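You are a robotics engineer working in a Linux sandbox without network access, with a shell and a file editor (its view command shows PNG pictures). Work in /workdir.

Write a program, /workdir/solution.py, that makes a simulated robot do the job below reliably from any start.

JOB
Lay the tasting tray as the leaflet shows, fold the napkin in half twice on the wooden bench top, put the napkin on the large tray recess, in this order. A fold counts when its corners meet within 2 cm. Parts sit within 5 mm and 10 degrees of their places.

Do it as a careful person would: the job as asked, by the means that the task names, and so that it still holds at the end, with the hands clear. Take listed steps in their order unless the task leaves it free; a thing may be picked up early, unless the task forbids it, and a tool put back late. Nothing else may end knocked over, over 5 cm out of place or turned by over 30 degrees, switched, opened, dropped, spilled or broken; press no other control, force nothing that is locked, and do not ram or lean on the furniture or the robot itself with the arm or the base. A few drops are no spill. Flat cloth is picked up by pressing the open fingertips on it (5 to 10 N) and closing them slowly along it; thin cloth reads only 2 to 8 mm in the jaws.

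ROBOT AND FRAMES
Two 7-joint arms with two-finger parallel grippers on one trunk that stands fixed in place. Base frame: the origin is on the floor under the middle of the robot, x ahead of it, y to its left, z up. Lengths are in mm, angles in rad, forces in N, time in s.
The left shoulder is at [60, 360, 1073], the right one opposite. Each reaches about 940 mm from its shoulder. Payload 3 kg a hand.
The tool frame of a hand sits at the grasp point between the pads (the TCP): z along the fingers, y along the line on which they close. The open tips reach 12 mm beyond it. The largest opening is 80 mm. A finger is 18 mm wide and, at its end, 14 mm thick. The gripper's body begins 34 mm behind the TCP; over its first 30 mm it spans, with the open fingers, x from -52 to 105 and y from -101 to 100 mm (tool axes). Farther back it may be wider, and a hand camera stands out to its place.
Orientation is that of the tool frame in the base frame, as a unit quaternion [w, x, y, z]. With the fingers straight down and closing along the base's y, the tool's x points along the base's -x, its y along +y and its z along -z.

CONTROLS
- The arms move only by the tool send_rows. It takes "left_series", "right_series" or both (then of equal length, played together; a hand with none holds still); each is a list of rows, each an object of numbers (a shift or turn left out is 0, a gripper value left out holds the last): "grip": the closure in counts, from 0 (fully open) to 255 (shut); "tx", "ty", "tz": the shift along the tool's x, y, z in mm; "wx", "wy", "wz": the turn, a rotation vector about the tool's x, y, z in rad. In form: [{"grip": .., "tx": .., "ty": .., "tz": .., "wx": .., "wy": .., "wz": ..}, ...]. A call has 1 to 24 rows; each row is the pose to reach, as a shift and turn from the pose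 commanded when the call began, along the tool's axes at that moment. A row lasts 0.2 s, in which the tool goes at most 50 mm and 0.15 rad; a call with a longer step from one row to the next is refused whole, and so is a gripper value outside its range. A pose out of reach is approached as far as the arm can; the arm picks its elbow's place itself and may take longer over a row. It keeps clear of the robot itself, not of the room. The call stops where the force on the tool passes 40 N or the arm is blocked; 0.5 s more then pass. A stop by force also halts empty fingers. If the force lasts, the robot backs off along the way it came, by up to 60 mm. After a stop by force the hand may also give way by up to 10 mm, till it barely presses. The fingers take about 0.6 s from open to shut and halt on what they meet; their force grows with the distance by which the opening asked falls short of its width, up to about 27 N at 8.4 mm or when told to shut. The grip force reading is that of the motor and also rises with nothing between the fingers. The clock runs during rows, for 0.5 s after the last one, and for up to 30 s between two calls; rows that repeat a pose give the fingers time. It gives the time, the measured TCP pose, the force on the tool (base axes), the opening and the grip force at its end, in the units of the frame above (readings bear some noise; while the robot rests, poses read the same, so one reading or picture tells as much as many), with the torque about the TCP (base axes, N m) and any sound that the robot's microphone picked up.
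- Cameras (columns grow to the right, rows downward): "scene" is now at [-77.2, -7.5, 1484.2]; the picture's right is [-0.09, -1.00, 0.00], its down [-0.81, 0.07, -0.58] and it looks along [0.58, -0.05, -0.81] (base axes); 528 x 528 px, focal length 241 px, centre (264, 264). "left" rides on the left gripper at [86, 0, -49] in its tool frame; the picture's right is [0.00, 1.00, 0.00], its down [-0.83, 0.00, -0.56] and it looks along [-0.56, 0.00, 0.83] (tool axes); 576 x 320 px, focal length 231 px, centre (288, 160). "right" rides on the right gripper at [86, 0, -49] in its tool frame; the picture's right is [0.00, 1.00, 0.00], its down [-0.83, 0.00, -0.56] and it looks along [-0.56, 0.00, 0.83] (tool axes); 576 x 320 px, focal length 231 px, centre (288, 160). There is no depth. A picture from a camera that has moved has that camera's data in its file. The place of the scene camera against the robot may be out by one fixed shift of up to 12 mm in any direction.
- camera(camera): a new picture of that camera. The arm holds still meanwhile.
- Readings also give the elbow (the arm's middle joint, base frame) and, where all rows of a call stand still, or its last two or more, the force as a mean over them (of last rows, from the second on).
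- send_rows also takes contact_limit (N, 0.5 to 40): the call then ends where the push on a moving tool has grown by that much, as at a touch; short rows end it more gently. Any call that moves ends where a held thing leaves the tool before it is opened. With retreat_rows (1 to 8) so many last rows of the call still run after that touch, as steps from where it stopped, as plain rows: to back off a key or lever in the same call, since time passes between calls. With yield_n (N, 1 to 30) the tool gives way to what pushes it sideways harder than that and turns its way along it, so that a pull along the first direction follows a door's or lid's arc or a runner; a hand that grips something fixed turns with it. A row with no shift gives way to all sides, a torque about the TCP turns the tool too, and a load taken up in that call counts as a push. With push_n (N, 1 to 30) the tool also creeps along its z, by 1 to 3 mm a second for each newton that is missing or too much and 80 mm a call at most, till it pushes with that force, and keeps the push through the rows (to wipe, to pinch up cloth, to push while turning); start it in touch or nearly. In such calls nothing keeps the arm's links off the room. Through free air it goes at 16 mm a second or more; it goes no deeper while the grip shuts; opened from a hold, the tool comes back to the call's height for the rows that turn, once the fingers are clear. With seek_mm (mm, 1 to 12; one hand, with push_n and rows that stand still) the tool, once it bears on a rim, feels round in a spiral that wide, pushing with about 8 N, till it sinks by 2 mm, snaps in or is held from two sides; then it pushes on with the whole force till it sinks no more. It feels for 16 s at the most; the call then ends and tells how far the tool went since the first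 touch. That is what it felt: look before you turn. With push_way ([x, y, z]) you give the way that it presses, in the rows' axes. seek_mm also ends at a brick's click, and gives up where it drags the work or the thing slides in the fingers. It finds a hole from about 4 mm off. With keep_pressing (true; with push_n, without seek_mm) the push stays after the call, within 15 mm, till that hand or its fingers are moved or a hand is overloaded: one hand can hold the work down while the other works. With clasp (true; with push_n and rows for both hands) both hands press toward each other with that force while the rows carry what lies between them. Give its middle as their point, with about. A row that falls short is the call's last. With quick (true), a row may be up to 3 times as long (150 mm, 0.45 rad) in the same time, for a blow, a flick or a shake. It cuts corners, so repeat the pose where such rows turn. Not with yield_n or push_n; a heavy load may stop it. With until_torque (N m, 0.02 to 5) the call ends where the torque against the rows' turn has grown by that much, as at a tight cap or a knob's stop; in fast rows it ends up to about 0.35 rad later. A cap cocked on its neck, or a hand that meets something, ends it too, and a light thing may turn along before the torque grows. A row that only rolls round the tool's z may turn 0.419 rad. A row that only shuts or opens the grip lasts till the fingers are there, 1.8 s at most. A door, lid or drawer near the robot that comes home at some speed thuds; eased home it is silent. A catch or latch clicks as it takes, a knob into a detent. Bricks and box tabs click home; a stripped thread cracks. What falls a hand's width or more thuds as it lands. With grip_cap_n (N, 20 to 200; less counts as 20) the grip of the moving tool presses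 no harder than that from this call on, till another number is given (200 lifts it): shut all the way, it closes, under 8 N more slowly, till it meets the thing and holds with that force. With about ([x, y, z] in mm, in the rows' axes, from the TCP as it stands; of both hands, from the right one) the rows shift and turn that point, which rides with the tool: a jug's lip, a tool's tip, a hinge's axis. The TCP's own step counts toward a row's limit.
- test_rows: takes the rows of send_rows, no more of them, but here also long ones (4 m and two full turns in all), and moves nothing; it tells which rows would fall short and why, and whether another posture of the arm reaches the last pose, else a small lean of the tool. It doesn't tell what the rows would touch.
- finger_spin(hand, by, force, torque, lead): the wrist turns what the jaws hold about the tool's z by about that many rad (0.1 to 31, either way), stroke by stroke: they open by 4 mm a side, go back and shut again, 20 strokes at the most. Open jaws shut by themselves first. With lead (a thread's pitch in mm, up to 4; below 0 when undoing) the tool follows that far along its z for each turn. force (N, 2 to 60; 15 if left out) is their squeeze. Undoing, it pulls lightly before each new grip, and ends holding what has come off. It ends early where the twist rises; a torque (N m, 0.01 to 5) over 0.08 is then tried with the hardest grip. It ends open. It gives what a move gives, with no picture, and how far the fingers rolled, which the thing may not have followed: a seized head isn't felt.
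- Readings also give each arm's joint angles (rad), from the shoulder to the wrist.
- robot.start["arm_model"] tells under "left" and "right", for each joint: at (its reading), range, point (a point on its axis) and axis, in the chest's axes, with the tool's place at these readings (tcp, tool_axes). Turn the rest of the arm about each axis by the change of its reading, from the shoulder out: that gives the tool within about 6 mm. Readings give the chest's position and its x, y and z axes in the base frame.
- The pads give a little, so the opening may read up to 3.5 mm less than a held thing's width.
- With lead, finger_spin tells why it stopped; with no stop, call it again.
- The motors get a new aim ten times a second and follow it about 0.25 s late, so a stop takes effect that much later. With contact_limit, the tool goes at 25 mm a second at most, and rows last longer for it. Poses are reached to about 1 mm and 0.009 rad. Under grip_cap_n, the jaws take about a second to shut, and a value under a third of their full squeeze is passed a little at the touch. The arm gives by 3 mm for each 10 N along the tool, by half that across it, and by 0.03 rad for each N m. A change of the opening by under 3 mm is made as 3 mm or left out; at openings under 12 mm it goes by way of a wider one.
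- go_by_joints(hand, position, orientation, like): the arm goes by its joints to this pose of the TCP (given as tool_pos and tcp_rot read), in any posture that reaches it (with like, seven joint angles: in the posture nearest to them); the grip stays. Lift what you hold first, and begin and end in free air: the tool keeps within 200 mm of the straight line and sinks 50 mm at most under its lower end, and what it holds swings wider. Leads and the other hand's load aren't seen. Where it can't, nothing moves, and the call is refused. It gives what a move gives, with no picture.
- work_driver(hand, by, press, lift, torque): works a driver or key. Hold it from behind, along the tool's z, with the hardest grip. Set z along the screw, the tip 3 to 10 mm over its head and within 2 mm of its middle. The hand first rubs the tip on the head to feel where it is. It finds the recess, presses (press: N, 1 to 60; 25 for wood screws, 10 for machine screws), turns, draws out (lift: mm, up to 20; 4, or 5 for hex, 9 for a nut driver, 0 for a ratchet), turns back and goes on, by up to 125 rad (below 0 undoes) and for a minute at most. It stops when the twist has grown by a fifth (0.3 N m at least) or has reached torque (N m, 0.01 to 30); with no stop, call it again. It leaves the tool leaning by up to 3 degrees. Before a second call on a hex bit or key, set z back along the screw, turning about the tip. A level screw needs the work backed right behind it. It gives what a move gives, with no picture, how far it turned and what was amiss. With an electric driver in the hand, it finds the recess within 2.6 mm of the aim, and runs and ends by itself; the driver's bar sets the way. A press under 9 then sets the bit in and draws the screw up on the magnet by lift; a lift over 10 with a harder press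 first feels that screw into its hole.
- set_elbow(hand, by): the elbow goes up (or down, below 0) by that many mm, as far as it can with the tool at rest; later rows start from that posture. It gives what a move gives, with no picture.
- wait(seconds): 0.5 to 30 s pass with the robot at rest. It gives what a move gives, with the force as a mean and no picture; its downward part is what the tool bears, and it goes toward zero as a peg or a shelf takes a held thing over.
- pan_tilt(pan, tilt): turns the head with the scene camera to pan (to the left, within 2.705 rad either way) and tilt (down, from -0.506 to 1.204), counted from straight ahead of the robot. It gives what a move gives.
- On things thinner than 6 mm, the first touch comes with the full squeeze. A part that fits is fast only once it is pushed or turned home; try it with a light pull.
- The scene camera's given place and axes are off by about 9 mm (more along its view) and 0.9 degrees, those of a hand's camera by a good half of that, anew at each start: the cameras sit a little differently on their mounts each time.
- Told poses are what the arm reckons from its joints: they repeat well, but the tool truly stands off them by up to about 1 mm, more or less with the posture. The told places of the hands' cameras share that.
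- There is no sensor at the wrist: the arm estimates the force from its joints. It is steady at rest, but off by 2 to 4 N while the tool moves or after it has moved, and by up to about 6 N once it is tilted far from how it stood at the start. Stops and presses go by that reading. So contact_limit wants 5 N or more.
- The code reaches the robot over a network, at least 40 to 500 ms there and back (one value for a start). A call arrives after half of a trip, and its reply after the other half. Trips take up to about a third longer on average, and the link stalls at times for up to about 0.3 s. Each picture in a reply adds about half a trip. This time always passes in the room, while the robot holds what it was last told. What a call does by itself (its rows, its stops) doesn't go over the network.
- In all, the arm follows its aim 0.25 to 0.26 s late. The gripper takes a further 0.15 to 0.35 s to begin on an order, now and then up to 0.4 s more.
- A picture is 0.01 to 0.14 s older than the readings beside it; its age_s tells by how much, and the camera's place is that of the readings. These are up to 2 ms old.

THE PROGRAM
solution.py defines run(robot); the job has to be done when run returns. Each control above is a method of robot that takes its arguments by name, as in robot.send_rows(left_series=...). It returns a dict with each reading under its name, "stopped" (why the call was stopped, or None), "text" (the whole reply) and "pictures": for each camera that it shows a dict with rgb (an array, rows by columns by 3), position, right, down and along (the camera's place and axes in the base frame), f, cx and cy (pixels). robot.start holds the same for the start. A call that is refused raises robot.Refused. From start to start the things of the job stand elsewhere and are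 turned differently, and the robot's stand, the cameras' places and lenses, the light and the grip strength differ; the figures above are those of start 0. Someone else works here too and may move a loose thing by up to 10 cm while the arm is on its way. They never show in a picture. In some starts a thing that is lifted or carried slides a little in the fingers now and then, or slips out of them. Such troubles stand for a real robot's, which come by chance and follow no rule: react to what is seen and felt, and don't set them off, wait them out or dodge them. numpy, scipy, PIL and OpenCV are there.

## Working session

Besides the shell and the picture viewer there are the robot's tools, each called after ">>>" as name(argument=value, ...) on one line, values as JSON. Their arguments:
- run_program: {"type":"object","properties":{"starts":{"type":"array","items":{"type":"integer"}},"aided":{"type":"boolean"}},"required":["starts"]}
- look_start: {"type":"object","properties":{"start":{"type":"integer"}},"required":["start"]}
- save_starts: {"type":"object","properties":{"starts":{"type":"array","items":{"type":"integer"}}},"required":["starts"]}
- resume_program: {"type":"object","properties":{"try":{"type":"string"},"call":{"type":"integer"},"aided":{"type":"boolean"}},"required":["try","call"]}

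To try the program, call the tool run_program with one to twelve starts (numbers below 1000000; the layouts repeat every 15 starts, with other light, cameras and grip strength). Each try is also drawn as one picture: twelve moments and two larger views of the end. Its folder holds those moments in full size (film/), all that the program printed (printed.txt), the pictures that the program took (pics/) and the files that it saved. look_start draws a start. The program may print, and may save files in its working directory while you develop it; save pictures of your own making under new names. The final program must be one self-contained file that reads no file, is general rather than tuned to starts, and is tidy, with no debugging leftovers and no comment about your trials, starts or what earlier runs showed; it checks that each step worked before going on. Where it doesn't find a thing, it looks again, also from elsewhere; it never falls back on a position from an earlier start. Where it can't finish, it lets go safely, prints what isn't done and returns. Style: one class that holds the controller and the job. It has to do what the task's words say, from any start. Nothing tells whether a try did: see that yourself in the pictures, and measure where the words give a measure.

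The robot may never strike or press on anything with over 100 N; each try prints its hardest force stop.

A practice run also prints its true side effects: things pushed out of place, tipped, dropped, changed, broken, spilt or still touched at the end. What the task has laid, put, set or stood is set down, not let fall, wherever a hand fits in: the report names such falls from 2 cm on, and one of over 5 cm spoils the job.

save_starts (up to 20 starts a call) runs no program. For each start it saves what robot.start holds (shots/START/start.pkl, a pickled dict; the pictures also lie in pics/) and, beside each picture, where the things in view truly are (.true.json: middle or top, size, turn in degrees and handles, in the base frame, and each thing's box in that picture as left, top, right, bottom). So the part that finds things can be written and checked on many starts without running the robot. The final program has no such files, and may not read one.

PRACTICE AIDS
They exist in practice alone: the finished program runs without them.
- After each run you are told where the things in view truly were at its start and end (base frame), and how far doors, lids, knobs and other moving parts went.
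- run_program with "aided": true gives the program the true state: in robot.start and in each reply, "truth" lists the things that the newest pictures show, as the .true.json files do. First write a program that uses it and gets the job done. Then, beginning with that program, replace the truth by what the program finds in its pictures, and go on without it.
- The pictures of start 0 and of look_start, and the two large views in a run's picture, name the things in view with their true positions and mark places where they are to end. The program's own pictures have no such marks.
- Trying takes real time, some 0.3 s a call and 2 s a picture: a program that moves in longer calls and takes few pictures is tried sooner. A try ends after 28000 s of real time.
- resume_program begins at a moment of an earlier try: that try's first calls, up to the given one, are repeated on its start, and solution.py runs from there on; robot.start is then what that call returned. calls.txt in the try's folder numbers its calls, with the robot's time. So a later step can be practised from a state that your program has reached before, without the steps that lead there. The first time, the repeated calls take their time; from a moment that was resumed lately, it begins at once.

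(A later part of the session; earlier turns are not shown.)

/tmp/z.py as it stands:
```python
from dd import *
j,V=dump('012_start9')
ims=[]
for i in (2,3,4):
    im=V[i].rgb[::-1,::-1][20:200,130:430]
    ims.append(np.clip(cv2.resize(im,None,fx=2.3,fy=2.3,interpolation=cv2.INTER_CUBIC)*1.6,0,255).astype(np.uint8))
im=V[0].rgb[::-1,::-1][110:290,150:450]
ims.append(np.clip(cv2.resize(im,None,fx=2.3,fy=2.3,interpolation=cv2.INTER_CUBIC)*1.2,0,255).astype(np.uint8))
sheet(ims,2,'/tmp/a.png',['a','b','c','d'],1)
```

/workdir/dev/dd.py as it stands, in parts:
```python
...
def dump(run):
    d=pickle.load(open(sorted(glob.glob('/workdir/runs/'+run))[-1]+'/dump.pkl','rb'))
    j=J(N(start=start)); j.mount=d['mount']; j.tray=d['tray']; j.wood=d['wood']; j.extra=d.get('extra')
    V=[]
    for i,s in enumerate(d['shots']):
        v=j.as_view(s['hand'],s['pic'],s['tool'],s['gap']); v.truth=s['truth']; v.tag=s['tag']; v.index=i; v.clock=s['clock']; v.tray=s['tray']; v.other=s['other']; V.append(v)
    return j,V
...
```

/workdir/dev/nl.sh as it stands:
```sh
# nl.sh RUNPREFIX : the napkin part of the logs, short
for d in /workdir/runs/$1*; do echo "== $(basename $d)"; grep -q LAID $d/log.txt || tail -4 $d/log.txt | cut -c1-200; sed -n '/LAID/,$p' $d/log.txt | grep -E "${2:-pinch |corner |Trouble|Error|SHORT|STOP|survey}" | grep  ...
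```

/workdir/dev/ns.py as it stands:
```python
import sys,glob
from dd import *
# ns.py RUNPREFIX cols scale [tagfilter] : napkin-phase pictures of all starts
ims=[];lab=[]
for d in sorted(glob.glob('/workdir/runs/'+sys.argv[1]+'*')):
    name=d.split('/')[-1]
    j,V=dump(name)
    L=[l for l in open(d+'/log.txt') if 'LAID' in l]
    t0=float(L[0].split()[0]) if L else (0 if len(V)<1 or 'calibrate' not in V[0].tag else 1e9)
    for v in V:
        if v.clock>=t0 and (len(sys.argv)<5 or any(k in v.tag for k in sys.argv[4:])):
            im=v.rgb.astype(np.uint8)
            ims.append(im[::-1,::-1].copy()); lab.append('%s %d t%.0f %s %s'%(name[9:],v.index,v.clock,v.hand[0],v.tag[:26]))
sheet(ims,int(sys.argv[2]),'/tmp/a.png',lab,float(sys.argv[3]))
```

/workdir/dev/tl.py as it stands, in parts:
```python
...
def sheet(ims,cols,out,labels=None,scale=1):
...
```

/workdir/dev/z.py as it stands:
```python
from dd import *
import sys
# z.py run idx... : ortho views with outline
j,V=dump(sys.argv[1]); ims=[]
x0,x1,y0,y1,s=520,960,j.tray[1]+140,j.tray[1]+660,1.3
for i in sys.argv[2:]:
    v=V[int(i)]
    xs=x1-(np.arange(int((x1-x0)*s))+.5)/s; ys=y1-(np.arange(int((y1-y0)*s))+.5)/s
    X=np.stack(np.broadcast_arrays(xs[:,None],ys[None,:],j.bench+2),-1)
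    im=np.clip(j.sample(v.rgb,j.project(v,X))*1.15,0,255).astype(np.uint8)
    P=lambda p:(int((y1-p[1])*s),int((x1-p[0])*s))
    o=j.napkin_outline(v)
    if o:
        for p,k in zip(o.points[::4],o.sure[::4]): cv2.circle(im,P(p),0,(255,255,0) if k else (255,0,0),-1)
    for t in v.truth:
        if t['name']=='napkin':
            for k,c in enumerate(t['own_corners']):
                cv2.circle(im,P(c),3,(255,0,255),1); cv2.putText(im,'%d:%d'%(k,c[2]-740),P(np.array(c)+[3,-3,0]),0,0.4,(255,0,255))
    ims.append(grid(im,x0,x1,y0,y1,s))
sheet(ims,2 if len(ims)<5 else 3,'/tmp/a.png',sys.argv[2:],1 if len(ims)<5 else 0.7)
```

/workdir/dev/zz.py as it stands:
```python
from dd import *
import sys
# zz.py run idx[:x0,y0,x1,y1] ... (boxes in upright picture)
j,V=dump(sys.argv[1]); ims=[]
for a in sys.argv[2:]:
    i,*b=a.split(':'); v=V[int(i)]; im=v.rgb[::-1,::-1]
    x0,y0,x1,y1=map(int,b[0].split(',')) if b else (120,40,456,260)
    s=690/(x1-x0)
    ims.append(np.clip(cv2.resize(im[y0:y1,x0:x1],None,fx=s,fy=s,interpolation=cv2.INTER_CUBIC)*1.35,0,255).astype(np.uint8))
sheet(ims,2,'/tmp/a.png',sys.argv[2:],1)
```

```bash
cd /workdir/dev && sed -n 45,498p p5_lay.py
```

```text
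        return [views[0], others[0]]

    def free_hollows(self):
        return [name for name in self.HOLLOWS if name not in self.laid]

    def move_tray(self, tray):
        """Enters a new place of the tray, which takes along what has been laid on it."""
        tray = np.r_[tray[:2], self.tray[2], tray[3]]
        for part in self.laid.values():
            part.place = self.from_tray(self.to_tray(part.place), tray)
            part.rot = self.turn("z", tray[3] - self.tray[3]) @ part.rot
        self.tray = tray

    def track_tray(self, view):
        """Updates the tray's pose from a picture; tells whether the tray is about where it was."""
        tray, share = self.fit_tray([view], self.tray, self.free_hollows(), reaches=(7, 3, 2))
        if share > 0.6 and np.linalg.norm(tray[:2] - self.tray[:2]) < 12 and abs(tray[3] - self.tray[3]) < 3:
            self.move_tray(tray)
            return True
        return False

    def refind_tray(self):
        """Looks for the tray afresh, in case it has been moved."""
        for distance, pitch in ((330, -12), (300, 0)):
            view = self.look_at("right", self.from_tray((-40, -20, 0)), distance, 0, pitch, (0, 10, 20))
            if view is None:
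                continue
            if self.track_tray(view):
                return
            tray, match = self.search_tray(view, self.tray[2])
            tray, share = self.fit_tray([view], tray, self.free_hollows(), reaches=(8, 4, 2))
            if match > 0.4 and share > 0.6:
                self.move_tray(tray)
                return
        raise self.Trouble("the tray is not in sight")

    def nearer_hand(self, point):
        return "left" if point[1] > 20 else "right"

    def note_parts(self, view):
        """Enters the loose cakes and forks that a picture shows."""
        for name in self.CAKES:
            cake = None if name in self.laid else self.find_cake(view, name)
            if cake is not None and (name not in self.loose or cake.support > self.loose[name].support
                                     or np.linalg.norm(cake.place - self.loose[name].place) > 20):
                self.loose[name] = cake
        slots = [slot for slot in ("inner fork", "outer fork") if slot not in self.laid]
        forks = [fork for fork in self.find_forks(view) if not self.is_laid(fork)]
        known = [self.loose[slot] for slot in slots if slot in self.loose]
        forks += [old for old in known if all(np.linalg.norm(old.place - new.place) > 15 for new in forks)]
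        self.loose.update(zip(slots, forks))

    def is_laid(self, part):
        return any(np.linalg.norm(part.place - other.place) < 12 for other in self.laid.values())

    def search_for(self, slot):
        """Looks over the bench, from one place after another, until the part for this slot is found."""
        last = self.loose.pop(slot, None)
        spots = [self.from_tray((x, y, 0)) for x, y in ((-150, 380), (-150, 150), (-150, -120), (-20, 380),
                                                        (-20, -60), (-150, 520), (-220, 250), (-220, -120))]
        if last is not None:
            spots = [last.place] + sorted(spots, key=lambda spot: np.linalg.norm(spot - last.place))
        elif slot != "card":
            spots.sort(key=lambda spot: abs(spot[1] - self.tray[1] + (100 if "fork" in slot else -150)))
        for spot in spots:
            hand = self.nearer_hand(spot)
            self.take_turn(hand)
            spot = np.r_[spot[:2], self.bench + 20]
            view = self.look_at(hand, spot, 270, 0, 10 if slot == "card" else -12, (0, 10, 20))
            if view is None:
                continue
            if slot == "card":
                card = self.find_card(view, spot, 190)
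                self.loose.update({slot: card} if card is not None else {})
            else:
                self.note_parts(view)
            if slot in self.loose:
                return
        raise self.Trouble(f"the {slot} is not in sight")

    def spot_part(self, view, part):
        """The same part in a new picture, wherever near its last place it now is, or None."""
        if part.kind == "cake":
            return self.find_cake(view, part.name, part.place)
        if part.kind == "card":
            return self.find_card(view, part.place)
        forks = [fork for fork in self.find_forks(view) if not self.is_laid(fork)]
        fork = min(forks, key=lambda fork: np.linalg.norm(fork.place - part.place), default=None)
        if fork is not None and not fork.sure and fork.rot[:, 0] @ part.rot[:, 0] < -0.8:
            fork.rot = fork.rot @ self.turn("z", 180)
        return fork

    LYING_SLACK = {"cake": np.array([8, 8, 5, 7, 7, 20.0]), "fork": np.array([8, 8, 3, 2, 2, 20.0]),
                   "card": np.array([8, 8, 3, 0.5, 0.5, 20.0])}

    def inspect(self, slot):
        """Measures a loose part from close by, from two sides."""
        for _ in range(3):
            if slot not in self.loose:
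                self.search_for(slot)
            part = self.loose[slot]
            hand = self.nearer_hand(part.place)
            self.take_turn(hand)
            if part.kind == "card":
                angles = [(self.heading(part.rot[:, 0]) + yaw, 5) for yaw in (-25, 25, 0)]
            else:
                angles = ((-45, -8), (45, -8), (-100, -5), (100, -5), (0, -25))
            sightings = []
            for count, (yaw, pitch) in enumerate(angles):
                view = self.look_at(hand, part.place, 182, yaw, pitch, (0, 12, 24))
                seen = None if view is None else self.spot_part(view, part)
                if seen is not None:
                    sightings = (sightings if np.linalg.norm(seen.place - part.place) < 12 else []) + [(seen, view)]
                    part = self.loose[slot] = max(sightings, key=lambda sighting: sighting[0].support)[0]
                if sum(seen.support > 0.65 for seen, _ in sightings) >= 2 or (count >= 2 and not sightings):
                    break
            views = [view for _, view in sorted(sightings, key=lambda sighting: -sighting[0].support)]
            if len(views) >= 2:
                self.loose[slot] = self.fit_part(part, views[:2], self.LYING_SLACK[part.kind])
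                return self.loose[slot]
            if not views:
                self.search_for(slot)
        if slot in self.loose and views:
            return self.loose[slot]
        raise self.Trouble(f"the {slot} could not be measured")

    # ------------------------------------------------------------------ planning a grasp

    def surface_points(self, part):
        half = np.array(self.SHAPES[part.kind][0]) - (0.7 if part.kind == "cake" else 0)
        axes = [np.linspace(-h, h, 2 + int(h / 2.5)) for h in half]
        return part.place + np.array(list(itertools.product(*axes))) @ part.rot.T

    def obstacles(self, without=None, rim=True):
        """Points on all that a hand must keep clear of: the other parts, the leaflet and the tray's rim."""
        parts = [part for slot, part in {**self.loose, **self.laid}.items() if slot != without]
        fixed = [(135 + 0.55 * z, y, z) for z in range(0, 260, 20) for y in range(-150, 451, 20)]
        if rim:
            fixed += [(x, y, 5.0) for x in (-106, 106) for y in range(-210, 211, 6)]
            fixed += [(x, y, 5.0) for y in (-209, 209) for x in range(-108, 109, 6)]
        return np.concatenate([self.from_tray(fixed)] + [self.surface_points(part) for part in parts])

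    def holds(self, part):
        """The ways to hold a part, as (cost, TCP in the part's frame, tool orientation in the part's frame)."""
        if part.kind == "cake":
            options = [(0.25 * z, (0, 0, 6 + z), yaw, pitch) for z in (0, 4, 8, 12) for yaw in (0, 90, 180, 270)
                       for pitch in (0, 8, 16, 24, -8, -16, -24)]
        elif part.kind == "fork":
            options = [(0.05 * abs(x - 26) + yaw / 90, (x, 0, 9.5), yaw, pitch) for x in (29, 27.5, 26, 24.5, 23, 12)
                       for yaw in (0, 180) for pitch in (0, 8, -8)]
        else:
            options = [(0.2 * z, (0, 0, 10 + z), yaw, pitch) for z in (0, 6, 12) for yaw in (90, -90)
                       for pitch in (0, 8, 16, 24, -8, -16, -24)]
        return [(cost + abs(pitch) / 8, np.array(spot, float), self.facing(yaw, pitch)) for cost, spot, yaw, pitch in options]

    @staticmethod
    def tool_for(place, rot, hold):
        """The tool's pose when a part that is held so has this pose."""
        return place + rot @ hold[0], rot @ hold[1]

    WIDTH = {"cake": 41.5, "fork": 11.5, "card": 1.2}
    RELEASE_GAP = {"cake": 48.0, "fork": 16.0, "card": 14.0}

    def seat(self, slot):
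        """The pose of a part that sits in its hollow."""
        kind = "cake" if slot in self.CAKES else slot.split()[-1]
        x, y = self.HOLLOWS[slot][:2]
        part = self.new_part("fork" if kind == "fork" else slot,
                             self.from_tray((x - (27 if kind == "fork" else 0), y, self.STANCE[kind])), self.tray[3])
        return part

    def leaning_card(self, lean, shift):
        """The card's pose when it leans toward the robot on the near edge of its foot, at the slot's near wall."""
        x, y, half, _ = self.HOLLOWS["card"]
        pivot = (x - half + 0.4 + self.TRAY_DEPTH * np.tan(np.radians(lean)) + shift, y, 0.0)
        rot = self.turn("z", self.tray[3]) @ self.turn("y", -lean)
        return self.from_tray(pivot) + rot @ np.array([4.3, 0, self.STANCE["card"]]), rot

    def goals(self, slot, relay):
        """Where a part may be put down, as (cost, place, orientation, lean): its seat, or else
        a spot in the large recess that both hands reach."""
        seat = self.seat(slot)
        if relay:
            spots = ((0, 102),) if seat.kind == "fork" else ((-70, 60), (-70, 100), (-70, 140))
            return [(abs(yaw) / 60 + y / 15, self.from_tray((x, y, self.STANCE[seat.kind])), self.turn("z", yaw), 0)
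                    for x, y in spots for yaw in (range(-180, 180, 30) if seat.kind != "card" else (0, 25, -25))]
        if seat.kind == "card":
            return [((lean - 17) / 4, seat.place, seat.rot, lean) for lean in (17, 21, 25)]
        return [(0.0, seat.place, seat.rot @ self.turn("z", yaw), 0)
                for yaw in ((0, 90, 180, 270) if seat.kind == "cake" else (0,))]

    def reaches(self, hand, place, rot, lift):
        """The joint angles at a pose, if the hand can also rise from there; else None."""
        angles = self.posture(hand, place, rot)
        if angles is None or self.posture(hand, place + lift * self.UP, rot, angles) is None:
            return None
        return angles

    def plan_move(self, slot, hand, relay):
        """The best way for a hand to pick a part up and put it down, or None."""
        part = self.loose[slot]
        tilted = part.kind == "cake" and part.rot[2, 2] < np.cos(np.radians(4.5))
        rot = part.rot if tilted else self.turn("z", self.heading(part.rot[:, 0]))
        others, beside_goal = self.obstacles(slot), self.obstacles(slot, rim=False)
        width = self.WIDTH[part.kind]
        options = []
        for cost, *hold in self.holds(part):
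            place, frame = self.tool_for(part.place, rot, hold)
            if place[2] - self.hand_depth(frame, boxes=slice(0, 2)) < self.bench + 12:
                continue
            room, gap = max((min(self.clearance(place, frame, width + extra, others), 6) + extra / 6, width + extra)
                            for extra in (8, 14, 22))
            room -= (gap - width) / 6
            cost += 0.5 * (6 - room) + (10 if room < 0 else 0)
            for extra, there, turned, lean in self.goals(slot, relay):
                end, end_frame = self.tool_for(there, turned, hold)
                end_frame = self.turn(turned[:, 1], -lean) @ end_frame
                if part.kind == "cake" and not relay:
                    extra += abs(self.heading(-end_frame[:, 0])) / 60
                if part.kind == "fork" and not relay:
                    extra += max(3 - self.clearance(end, end_frame, self.RELEASE_GAP["fork"], beside_goal), 0)
                options.append(Record(cost=cost + extra, hold=hold, pick=(place, frame), gap=gap, tight=room < 0,
                                      goal=(there, turned), lean=lean, end=(end, end_frame)))
        postures = {}

        def posture(pose, lift):
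            key = np.round(np.r_[pose[0], pose[1].ravel()], 2).tobytes()
            if key not in postures:
                postures[key] = self.reaches(hand, *pose, lift)
            return postures[key]

        for plan in sorted((plan for plan in options if plan.cost < 35), key=lambda plan: plan.cost):
            first = posture(plan.pick, 70)
            if first is None or self.clearance(*plan.end, self.RELEASE_GAP[part.kind], beside_goal) < -0.5:
                continue
            last = posture(plan.end, 45)
            if last is not None and abs(last[6] - first[6]) < 3.9:
                return plan
        return None

    # ------------------------------------------------------------------ picking and placing

    def holding(self, hand, part):
        return abs(self.gap(hand) - self.WIDTH[part.kind] + 1) < 4.5 and self.state[hand + "_grasp_force"] > 5

    def between_fingers(self, rot):
        """The steepest way up that runs between the fingers."""
        return self.unit(self.UP - rot[2, 1] * rot[:, 1])

    def pick(self, slot, hand, plan):
        """Takes hold of a part; tells whether it was still there and is now in the fingers."""
        part = self.loose[slot]
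        place, rot = plan.pick
        up = self.between_fingers(rot)
        self.take_turn(hand)
        self.set_gap(hand, 80)
        if not self.travel(hand, place + 70 * up, rot):
            return False
        view = self.shoot(hand)
        if part.kind != "card":
            seen = self.fit_part(part, [view], self.LYING_SLACK[part.kind] * [1, 1, 0.1, 0.1, 0.1, 1], (4, 2))
            if (seen.support < 0.4 and not seen.pearls) or np.linalg.norm(seen.place - part.place) > 3.5:
                return False
            place = place + (seen.place - part.place) / 2
        self.follow({hand: [(place + 50 * up, rot, plan.gap), (place + 45 * up, rot, plan.gap)]})
        self.settle(hand, place + 45 * up, rot)
        if not self.line(hand, place, rot, step=2.5, contact_limit=8) and self.pose(hand)[0][2] > place[2] + 4.5:
            self.line(hand, place + 70 * up, rot)
            return False
        self.set_gap(hand, 0, grip_cap_n=20)
        self.call("wait", seconds=0.5)
        if not self.holding(hand, part):
            self.set_gap(hand, plan.gap)
            self.line(hand, place + 70 * up, rot)
            return False
        here, frame = self.pose(hand)
        plan.hold = (plan.hold[0] + plan.hold[1] @ (frame.T @ (here - place) * [1, 0, 1]), plan.hold[1])
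        return True

    def held_part(self, hand, part, hold):
        """A part with the pose that it has if it is still held so."""
        place, frame = self.pose(hand)
        rot = frame @ hold[1].T
        return Record(**{**vars(part), "place": place - rot @ hold[0], "rot": rot})

    def carrying_height(self, slot, hold, route):
        """How high the TCP must be along a route for the held part and the hand to clear the other parts."""
        points = self.obstacles(slot, rim=False)
        points = points[self.to_tray(points)[:, 0] < 125]
        part = self.loose[slot]
        shape = (self.surface_points(part) - part.place) @ part.rot
        if part.kind == "fork":
            shape = np.r_[shape, shape + [54, 0, 0]]
        top, height = -np.inf, -np.inf
        for (start, first), (end, last) in zip(route, route[1:]):
            spin = Rotation.from_matrix(first.T @ last).as_rotvec()
            for t in np.linspace(0, 1, 3 + int(np.linalg.norm(end - start) / 20 + 5 * np.linalg.norm(spin))):
                place, rot = start + t * (end - start), first @ cv2.Rodrigues(t * spin)[0]
                offsets = (shape[::3] - hold[0]) @ hold[1] @ rot.T
                under = cKDTree(place[:2] + offsets[:, :2]).query(points[:, :2])[0] < 9
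                near = np.linalg.norm(points[:, :2] - place[:2], axis=1) < 120
                top = max(top, points[under, 2].max(initial=-np.inf))
                height = max(height, points[near, 2].max(initial=self.bench + 14) + 8
                             + self.hand_depth(rot, boxes=slice(0, 2)))
        return max(height, top + 24 + hold[0][2] + self.STANCE[part.kind])

    def carry(self, slot, hand, hold, place, rot):
        """Carries a held part to a pose of the tool, low and round what is in the way rather than over it."""
        here, frame = self.pose(hand)
        kind = self.loose[slot].kind
        on_bench = self.bench + hold[0][2] + self.STANCE[kind]
        halfway = frame @ cv2.Rodrigues(Rotation.from_matrix(frame.T @ rot).as_rotvec() / 2)[0]
        wrist = self.posture(hand, place, rot)
        if wrist is not None and abs(wrist[6] - self.joints(hand)[6]) > 2.2:
            change = np.degrees(wrist[6] - self.joints(hand)[6]) * np.sign(self.forward(hand, wrist)[3][6, 2])
            halfway = self.turn("z", change / 2) @ frame
        goal = self.to_tray(place)
        detours = [((here + place) / 2, halfway), (self.from_tray((-150, goal[1], 0)), halfway)]
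        detours += [(self.from_tray((goal[0] - back, 55, 0)), turned) for back in (0, 12, 24) for turned in (rot, halfway)]
        options = []
        for via, turned in detours:
            height = max(self.carrying_height(slot, hold, [(here, frame), (via, turned), (place, rot)]),
                         here[2] + 8, on_bench + (27 if kind == "card" else 40))
            via = np.r_[via[:2], height]
            short_turn = Rotation.from_matrix(frame.T @ turned).magnitude() < 2.2
            if not options or (short_turn and self.posture(hand, via, turned) is not None):
                options.append((height + 0.03 * np.linalg.norm([via - here, via - place], axis=1).sum(), via, turned))
        _, via, turned = min(options, key=lambda option: option[0])
        legs = [(via, turned), (np.r_[place[:2], max(via[2], place[2])], rot)]
        if kind == "card":
            # A card that is let fall topples, so it goes close over each level and steps up at each edge.
            line = np.linspace(here, via, 40)
            outside = np.cumprod((np.abs(self.to_tray(line)[:, :2]) > self.TRAY_HALF + [25, 52]).any(1)).sum()
            low = max(self.carrying_height(slot, hold, [(here, frame), (line[max(outside - 1, 0)], frame)]), here[2] + 10)
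            legs = [(np.r_[line[outside - 1, :2], low], frame)] * int(outside > 1) + legs
            legs[-1][0][2] = max(legs[-1][0][2], via[2] + 8)
        for there, turned in legs:
            here, frame = self.pose(hand)
            if there[2] > here[2] + 2 and not self.line(hand, np.r_[here[:2], there[2]], frame, step=10):
                return False
            if not self.line(hand, there, turned, step=22, swing=0.11):
                return False
        return True

    def put_down(self, slot, hand, plan, relay):
        """Carries a held part to its goal, sets it down there and lets go."""
        part, hold = self.loose[slot], plan.hold
        turned = self.turn("z", self.tray[3]).T @ plan.goal[1]

        def target(lift, shift=2.5):
            if plan.lean:
                place, rot = self.leaning_card(plan.lean, shift)
            else:
                place = plan.goal[0] if relay else self.seat(slot).place
                rot = self.turn("z", self.tray[3]) @ turned
            return self.tool_for(place + lift * rot[:, 2], rot, hold)

        if not self.carry(slot, hand, hold, *target(31)):
            raise self.Trouble(f"the way of the {part.name} was blocked")
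        if not relay:
            self.track_tray(self.shoot(hand))
        self.settle(hand, *target(31), within=0.4)
        if not self.holding(hand, part):
            raise self.Trouble(f"the {part.name} slipped out of the fingers")
        self.line(hand, *target(1.0 if part.kind == "fork" else -0.5), step=1.3, contact_limit=7)
        here, frame = self.pose(hand)
        upright = self.held_part(hand, part, hold).rot[:, 2]
        hold = (hold[0] + max((here - target(0)[0]) @ upright - 2.5, 0) * self.UP, hold[1])
        if plan.lean:
            # The foot's far edge rests on the slot's far rim: drawn back to the near wall, it drops in.
            here = here + self.turn("z", self.tray[3]) @ [-4.0, 0, 0.3]
            self.line(hand, here, frame, step=0.8)
            self.line(hand, here - 4.5 * upright, frame, step=0.6, contact_limit=7)
        self.set_gap(hand, self.RELEASE_GAP[part.kind])
        here, frame = self.pose(hand)
        self.loose[slot] = self.held_part(hand, part, hold)
        if plan.lean:
            self.loose[slot] = self.seat(slot)
            here = self.tool_for(self.seat(slot).place, self.seat(slot).rot, hold)[0]
            self.line(hand, here, frame, step=3)
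        self.line(hand, here + 35 * self.UP, frame, step=8)
        self.line(hand, here + 60 * self.UP, frame)

    def check_seated(self, slot):
        """Looks whether a part sits in its hollow, and enters it as laid or loose."""
        seat = self.seat(slot)
        angles = ((-20, 12, 190), (20, 12, 190)) if seat.kind == "card" else ((-30, -5, 170), (30, -5, 170))
        views = [self.look_at("right", seat.place, distance, yaw, pitch, (0, 12, 24)) for yaw, pitch, distance in angles]
        views = [view for view in views if view is not None]
        self.laid[slot] = seat
        if not views or not self.track_tray(views[-1]):
            self.refind_tray()
        seat = self.seat(slot)
        slack = np.array([8, 8, 2, 8, 8, 10.0]) if seat.kind != "fork" else np.array([8, 8, 3, 1, 6, 10.0])
        part = self.fit_part(seat, views, slack, (6, 3, 2, 2))
        top = self.SHAPES[seat.kind][0][2] * (part.rot[:, 2] - self.UP) * (seat.kind == "cake")
        off = (part.place + top - seat.place) @ seat.rot
        askew = np.degrees(Rotation.from_matrix(seat.rot.T @ part.rot).magnitude())
        seen = part.support > 0.45 or (part.kind == "cake" and part.pearls == len(views) > 0)
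        self.report = (off, askew, part.support)
        if seen and np.abs(off[:2]).max() < 3.1 and abs(off[2]) < 2.5 and askew < 5.5:
            self.laid[slot] = part
            self.loose.pop(slot, None)
            return True
        del self.laid[slot]
        self.loose[slot] = part
        return False

    def let_go(self, hand):
        """Sets down whatever the hand still holds, opens it and lifts it clear."""
        here, frame = self.pose(hand)
        if self.state[hand + "_grasp_force"] > 5 and self.gap(hand) > 0.5:
            self.line(hand, np.r_[here[:2], self.bench + self.hand_depth(frame) + 1], frame, step=5, contact_limit=7)
        self.set_gap(hand, min(self.gap(hand) + 14, 80))
        here, frame = self.pose(hand)
        self.line(hand, np.r_[here[:2], max(here[2], self.bench + 130)], frame, step=20)
        self.set_gap(hand, 80)

    def lay(self, slot):
        """Brings one part into its hollow, by way of the large recess where one grasp will not do."""
        for _ in range(7):
            self.inspect(slot)
            options = [(self.plan_move(slot, "right", False), "right", False)]
            if options[0][0] is None or options[0][0].tight:
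                options += [(self.plan_move(slot, hand, True), hand, True) for hand in self.HANDS]
            options = [option for option in options if option[0] is not None]
            if not options:
                raise self.Trouble(f"the {slot} is out of reach")
            plan, hand, relay = min(options, key=lambda option: (option[0].tight, option[2], option[0].cost))
            if not self.pick(slot, hand, plan):
                continue
            try:
                self.put_down(slot, hand, plan, relay)
            except self.Trouble:
                self.loose[slot] = self.held_part(hand, self.loose[slot], plan.hold)
                self.let_go(hand)
                continue
            if not relay and self.check_seated(slot):
                return
        raise self.Trouble(f"the {slot} does not sit in its place")

    def lay_tray(self, views):
        """The leaflet's steps: the four cakes, the card, the two forks."""
        for view in views:
            self.note_parts(view)
        for slot in self.CAKES + ("card",):
            if slot not in self.loose:
                self.search_for(slot)
        while cakes := [name for name in self.CAKES if name not in self.laid]:
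            plans = {name: self.plan_move(name, "right", False) for name in cakes if name in self.loose}
            self.lay(min(cakes, key=lambda name: plans[name].cost if plans.get(name) else 99))
        for slot in ("card", "inner fork", "outer fork"):
            self.lay(slot)
```

```bash
cd /workdir/dev
grep -h "carried" ../runs/01[08]_*/log.txt ../runs/009_*/log.txt | awk '{print}' | python3 -c "
import sys,re,numpy as np
n=0
for l in sys.stdin:
    n+=1
    m=re.search(r'err \[(.*?)\]',l)
    if m and (np.abs(np.array(m.group(1).split(),float)).max()>3.5 or 'False' in l): print(' '.join(l.split()))
print(n)"; sed -n 76,153p p4_parts.py; cat > hh.py <<'E'
from dd import *
import glob
ims=[];lab=[]
for run in ('018_start0','018_start14','018_start7'):
    j,V=dump(run)
    S=[v for v in V if v.tag.startswith('carry')]
    for v in S[-4:] if run!='018_start0' else S[-4:]:
        ims.append(v.rgb.astype(np.uint8)[::-1,::-1].copy()); lab.append('%s %d'%(run,v.index))
sheet(ims,4,'/tmp/a.png',lab,0.62)
E
python3 hh.py
```

```text
208 carried chocolate True 39.4 err [-0.2 0.1 18.3] yaw -0 tilt 1/0
482 carried outer fork False 4.9 err [ 1.2 -8.4 44.4] yaw 0 tilt 0/0
117 carried pistachio True 38.8 err [-0. 0.3 10.5] yaw -0 tilt 1/0
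398 carried card True 1.4 err [-7.3 -9.9 24.7] yaw -1 tilt 17/17
523 carried outer fork False 0.0 err [15.3 -5. 29.3] yaw -25 tilt 2/0
416 carried inner fork True 11.4 err [-28.1 0.1 -0.7] yaw -0 tilt 0/0
347 carried inner fork False 0.0 err [ 3.6 -22.2 52.9] yaw 6 tilt 180/0
357 carried card False 0.0 err [ 1.2 -31.5 27.7] yaw -1 tilt 7/0
447 carried inner fork False 0.0 err [ 6. -21.6 54.1] yaw -7 tilt 3/0
286 carried raspberry True 39.8 err [-0.8 0.5 7.1] yaw -0 tilt 1/0
264 carried lemon False 28.6 err [14.7 4.1 32.8] yaw -3 tilt 15/0
433 carried card True 1.6 err [ 2.2 -5.3 29.4] yaw -0 tilt 0/0
83 carried lemon False 25.7 err [24.4 -6.4 28.9] yaw -11 tilt 10/0
211 carried raspberry True 39.1 err [-0. 0.4 12.7] yaw 0 tilt 1/0
149
        pixels = self.project(view, part.place + corners @ part.rot.T)
        order = cv2.convexHull(pixels.astype(np.float32), returnPoints=False).ravel()
        points, normals = [], []
        for a, b in zip(order, np.roll(order, -1)):
            count = min(int(np.linalg.norm(pixels[b] - pixels[a]) / 3), 14)
            normal = self.unit(pixels[b] - pixels[a])[::-1] * [1, -1]
            for t in (np.arange(count) + 0.5) / max(count, 1):
                points.append(corners[a] + t * (corners[b] - corners[a]))
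                normals.append(normal * np.sign(normal @ (pixels[a] - pixels.mean(0))))
        points = np.array(points).reshape(-1, 3)
        return points, self.project(view, part.place + points @ part.rot.T), np.array(normals).reshape(-1, 2)

    def pearls(self, view, part):
        """The pixel of the ring of sugar pearls on a cake's top, or None."""
        patch = self.grid((-15, -15), (15.1, 15.1), 0.75, self.SHAPES["cake"][0][2] + 0.8)
        inside = np.linalg.norm(patch[..., :2], axis=-1) < 15
        pixels = self.project(view, part.place + patch[inside] @ part.rot.T)
        white = np.log(self.sample(view.smooth[..., 2], pixels) + 10)
        white -= np.median(white)
        peak = np.percentile(white, 97)
        if peak < 0.07 or self.sample(view.clear, pixels).mean() < 0.8:
            return None
        weights = np.clip(white / peak - 0.3, 0, 0.4)
        middle = weights @ patch[inside] / weights.sum()
        spread = np.sqrt(weights @ np.sum((patch[inside] - middle) ** 2, 1) / weights.sum())
        return self.project(view, part.place + part.rot @ middle) if 4 < spread < 8 else None

    def fit_part(self, part, views, slack, reaches=(5, 3, 2), frame=None):
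        """A part with its pose fitted to its outline in the pictures. slack gives how far it may well be
        shifted along, and turned about, the axes of frame. Its support is the share of the outline seen."""
        frame = np.eye(3) if frame is None else frame
        fitted = Record(**vars(part))
        values = np.zeros(6)
        top = np.array([0, 0, self.SHAPES["cake"][0][2] + 0.8])

        def posed(values):
            return part.place + frame @ values[:3], cv2.Rodrigues(frame @ np.radians(values[3:]))[0] @ part.rot

        for index, reach in enumerate(reaches):
            edges, marks, total = [], [], 0
            for view in views:
                points, pixels, normals = self.outline(view, fitted)
                if len(points) == 0:
                    continue
                scale = max(1.0, view.f / np.linalg.norm(fitted.place - view.place) / 1.3)
                span = np.ceil(reach * scale) if index < len(reaches) - 1 else reach
                likeness = self.likeness(view, part.name)
                offsets, slopes = self.edge_offsets(view, pixels, normals, span, likeness, -1)
                good = slopes > 0.08
                if part.name == "chocolate":
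                    good &= ~self.shows_tray_wood(view, pixels + 3 * normals)
                if index == len(reaches) - 1:
                    offsets, slopes = self.edge_offsets(view, pixels, normals, span, np.sqrt(view.smooth), 0)
                    good = (slopes > 0.25) & (self.sample(likeness, pixels - 3.5 * normals) > 0.25)
                total += np.sum(self.sample(view.clear, pixels + (span + 1) * normals) > 0.99)
                edges.append((view, points[good], (pixels + offsets[:, None] * normals)[good], normals[good]))
                ring = self.pearls(view, fitted) if part.kind == "cake" else None
                if ring is not None:
                    marks.append((view, ring))

            def misses(values):
                place, rot = posed(values)
                return np.concatenate([np.zeros(0)] + [
                    np.sum((self.project(view, place + points @ rot.T) - found) * normals, 1)
                    for view, points, found, normals in edges])

            def residuals(values):
                place, rot = posed(values)
                rings = [np.tile(self.project(view, place + rot @ top) - ring, 20 if part.name == "chocolate" else 6)
                         for view, ring in marks]
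                return np.concatenate([misses(values), *rings, np.tile(0.7 * values / slack, 4)])

            values = least_squares(residuals, values, loss="cauchy", f_scale=reach / 2.5, max_nfev=25).x
            fitted.place, fitted.rot = posed(values)
            fitted.support = float(np.sum(np.abs(misses(values)) < 1.3) / max(total, 15))
            fitted.pearls = len(marks)
        return fitted
```

View /tmp/a.png

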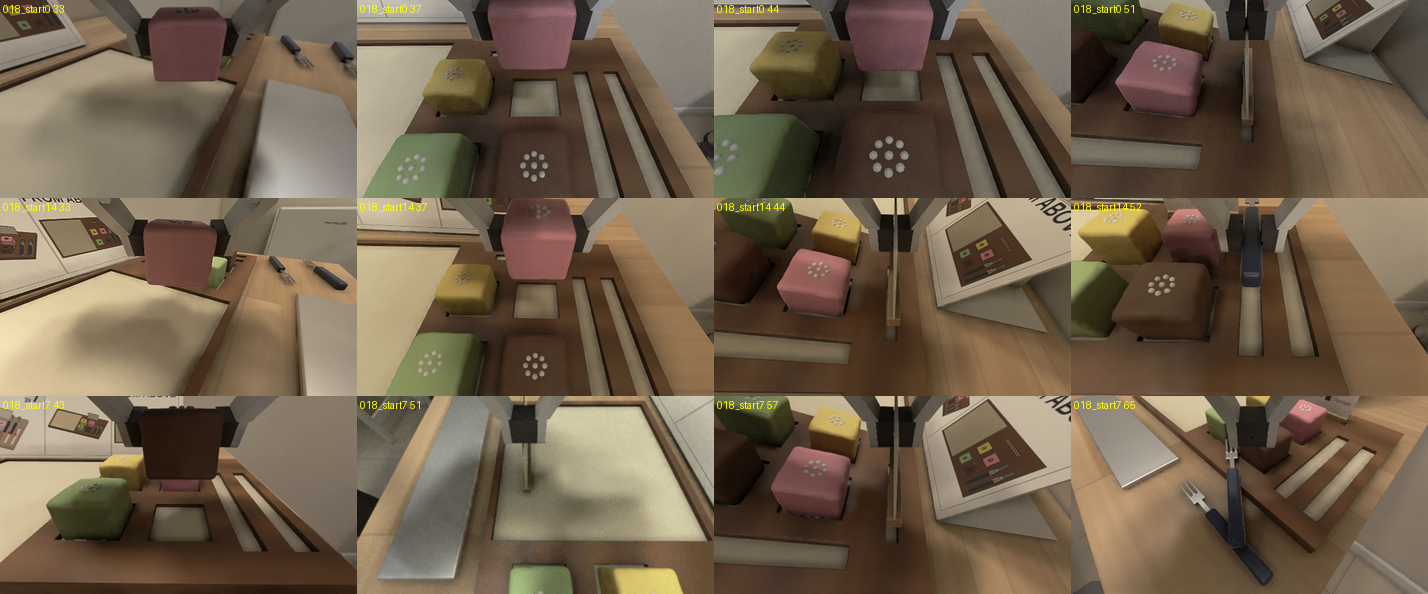

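```bash
cd /workdir; ls dev; wc -l dev/p*.py
```

```text
base0.py
build.py
cal.pkl
data.py
dd.py
e_1.py
e_2.py
e_3.py
e_4.py
e_5.py
e_6.py
e_cloth.py
e_collect.py
e_lay.py
e_log.py
hh.py
lg.sh
nl.sh
ns.py
p0_head.py
p1_motion.py
p2_vision.py
p3_tray.py
p4_parts.py
p5_lay.py
p6_cloth.py
p7_fold.py
rb.py
seq.py
show.py
t_card.py
t_choc.py
t_col.py
t_hold.py
t_hold2.py
t_ik.py
t_like.py
t_pad.py
t_parts.py
t_shape.py
t_tray.py
t_tray2.py
tl.py
z.py
zz.py
   37 dev/p0_head.py
  204 dev/p1_motion.py
   98 dev/p2_vision.py
  114 dev/p3_tray.py
  286 dev/p4_parts.py
  498 dev/p5_lay.py
  110 dev/p6_cloth.py
   88 dev/p7_fold.py
 1435 total
```

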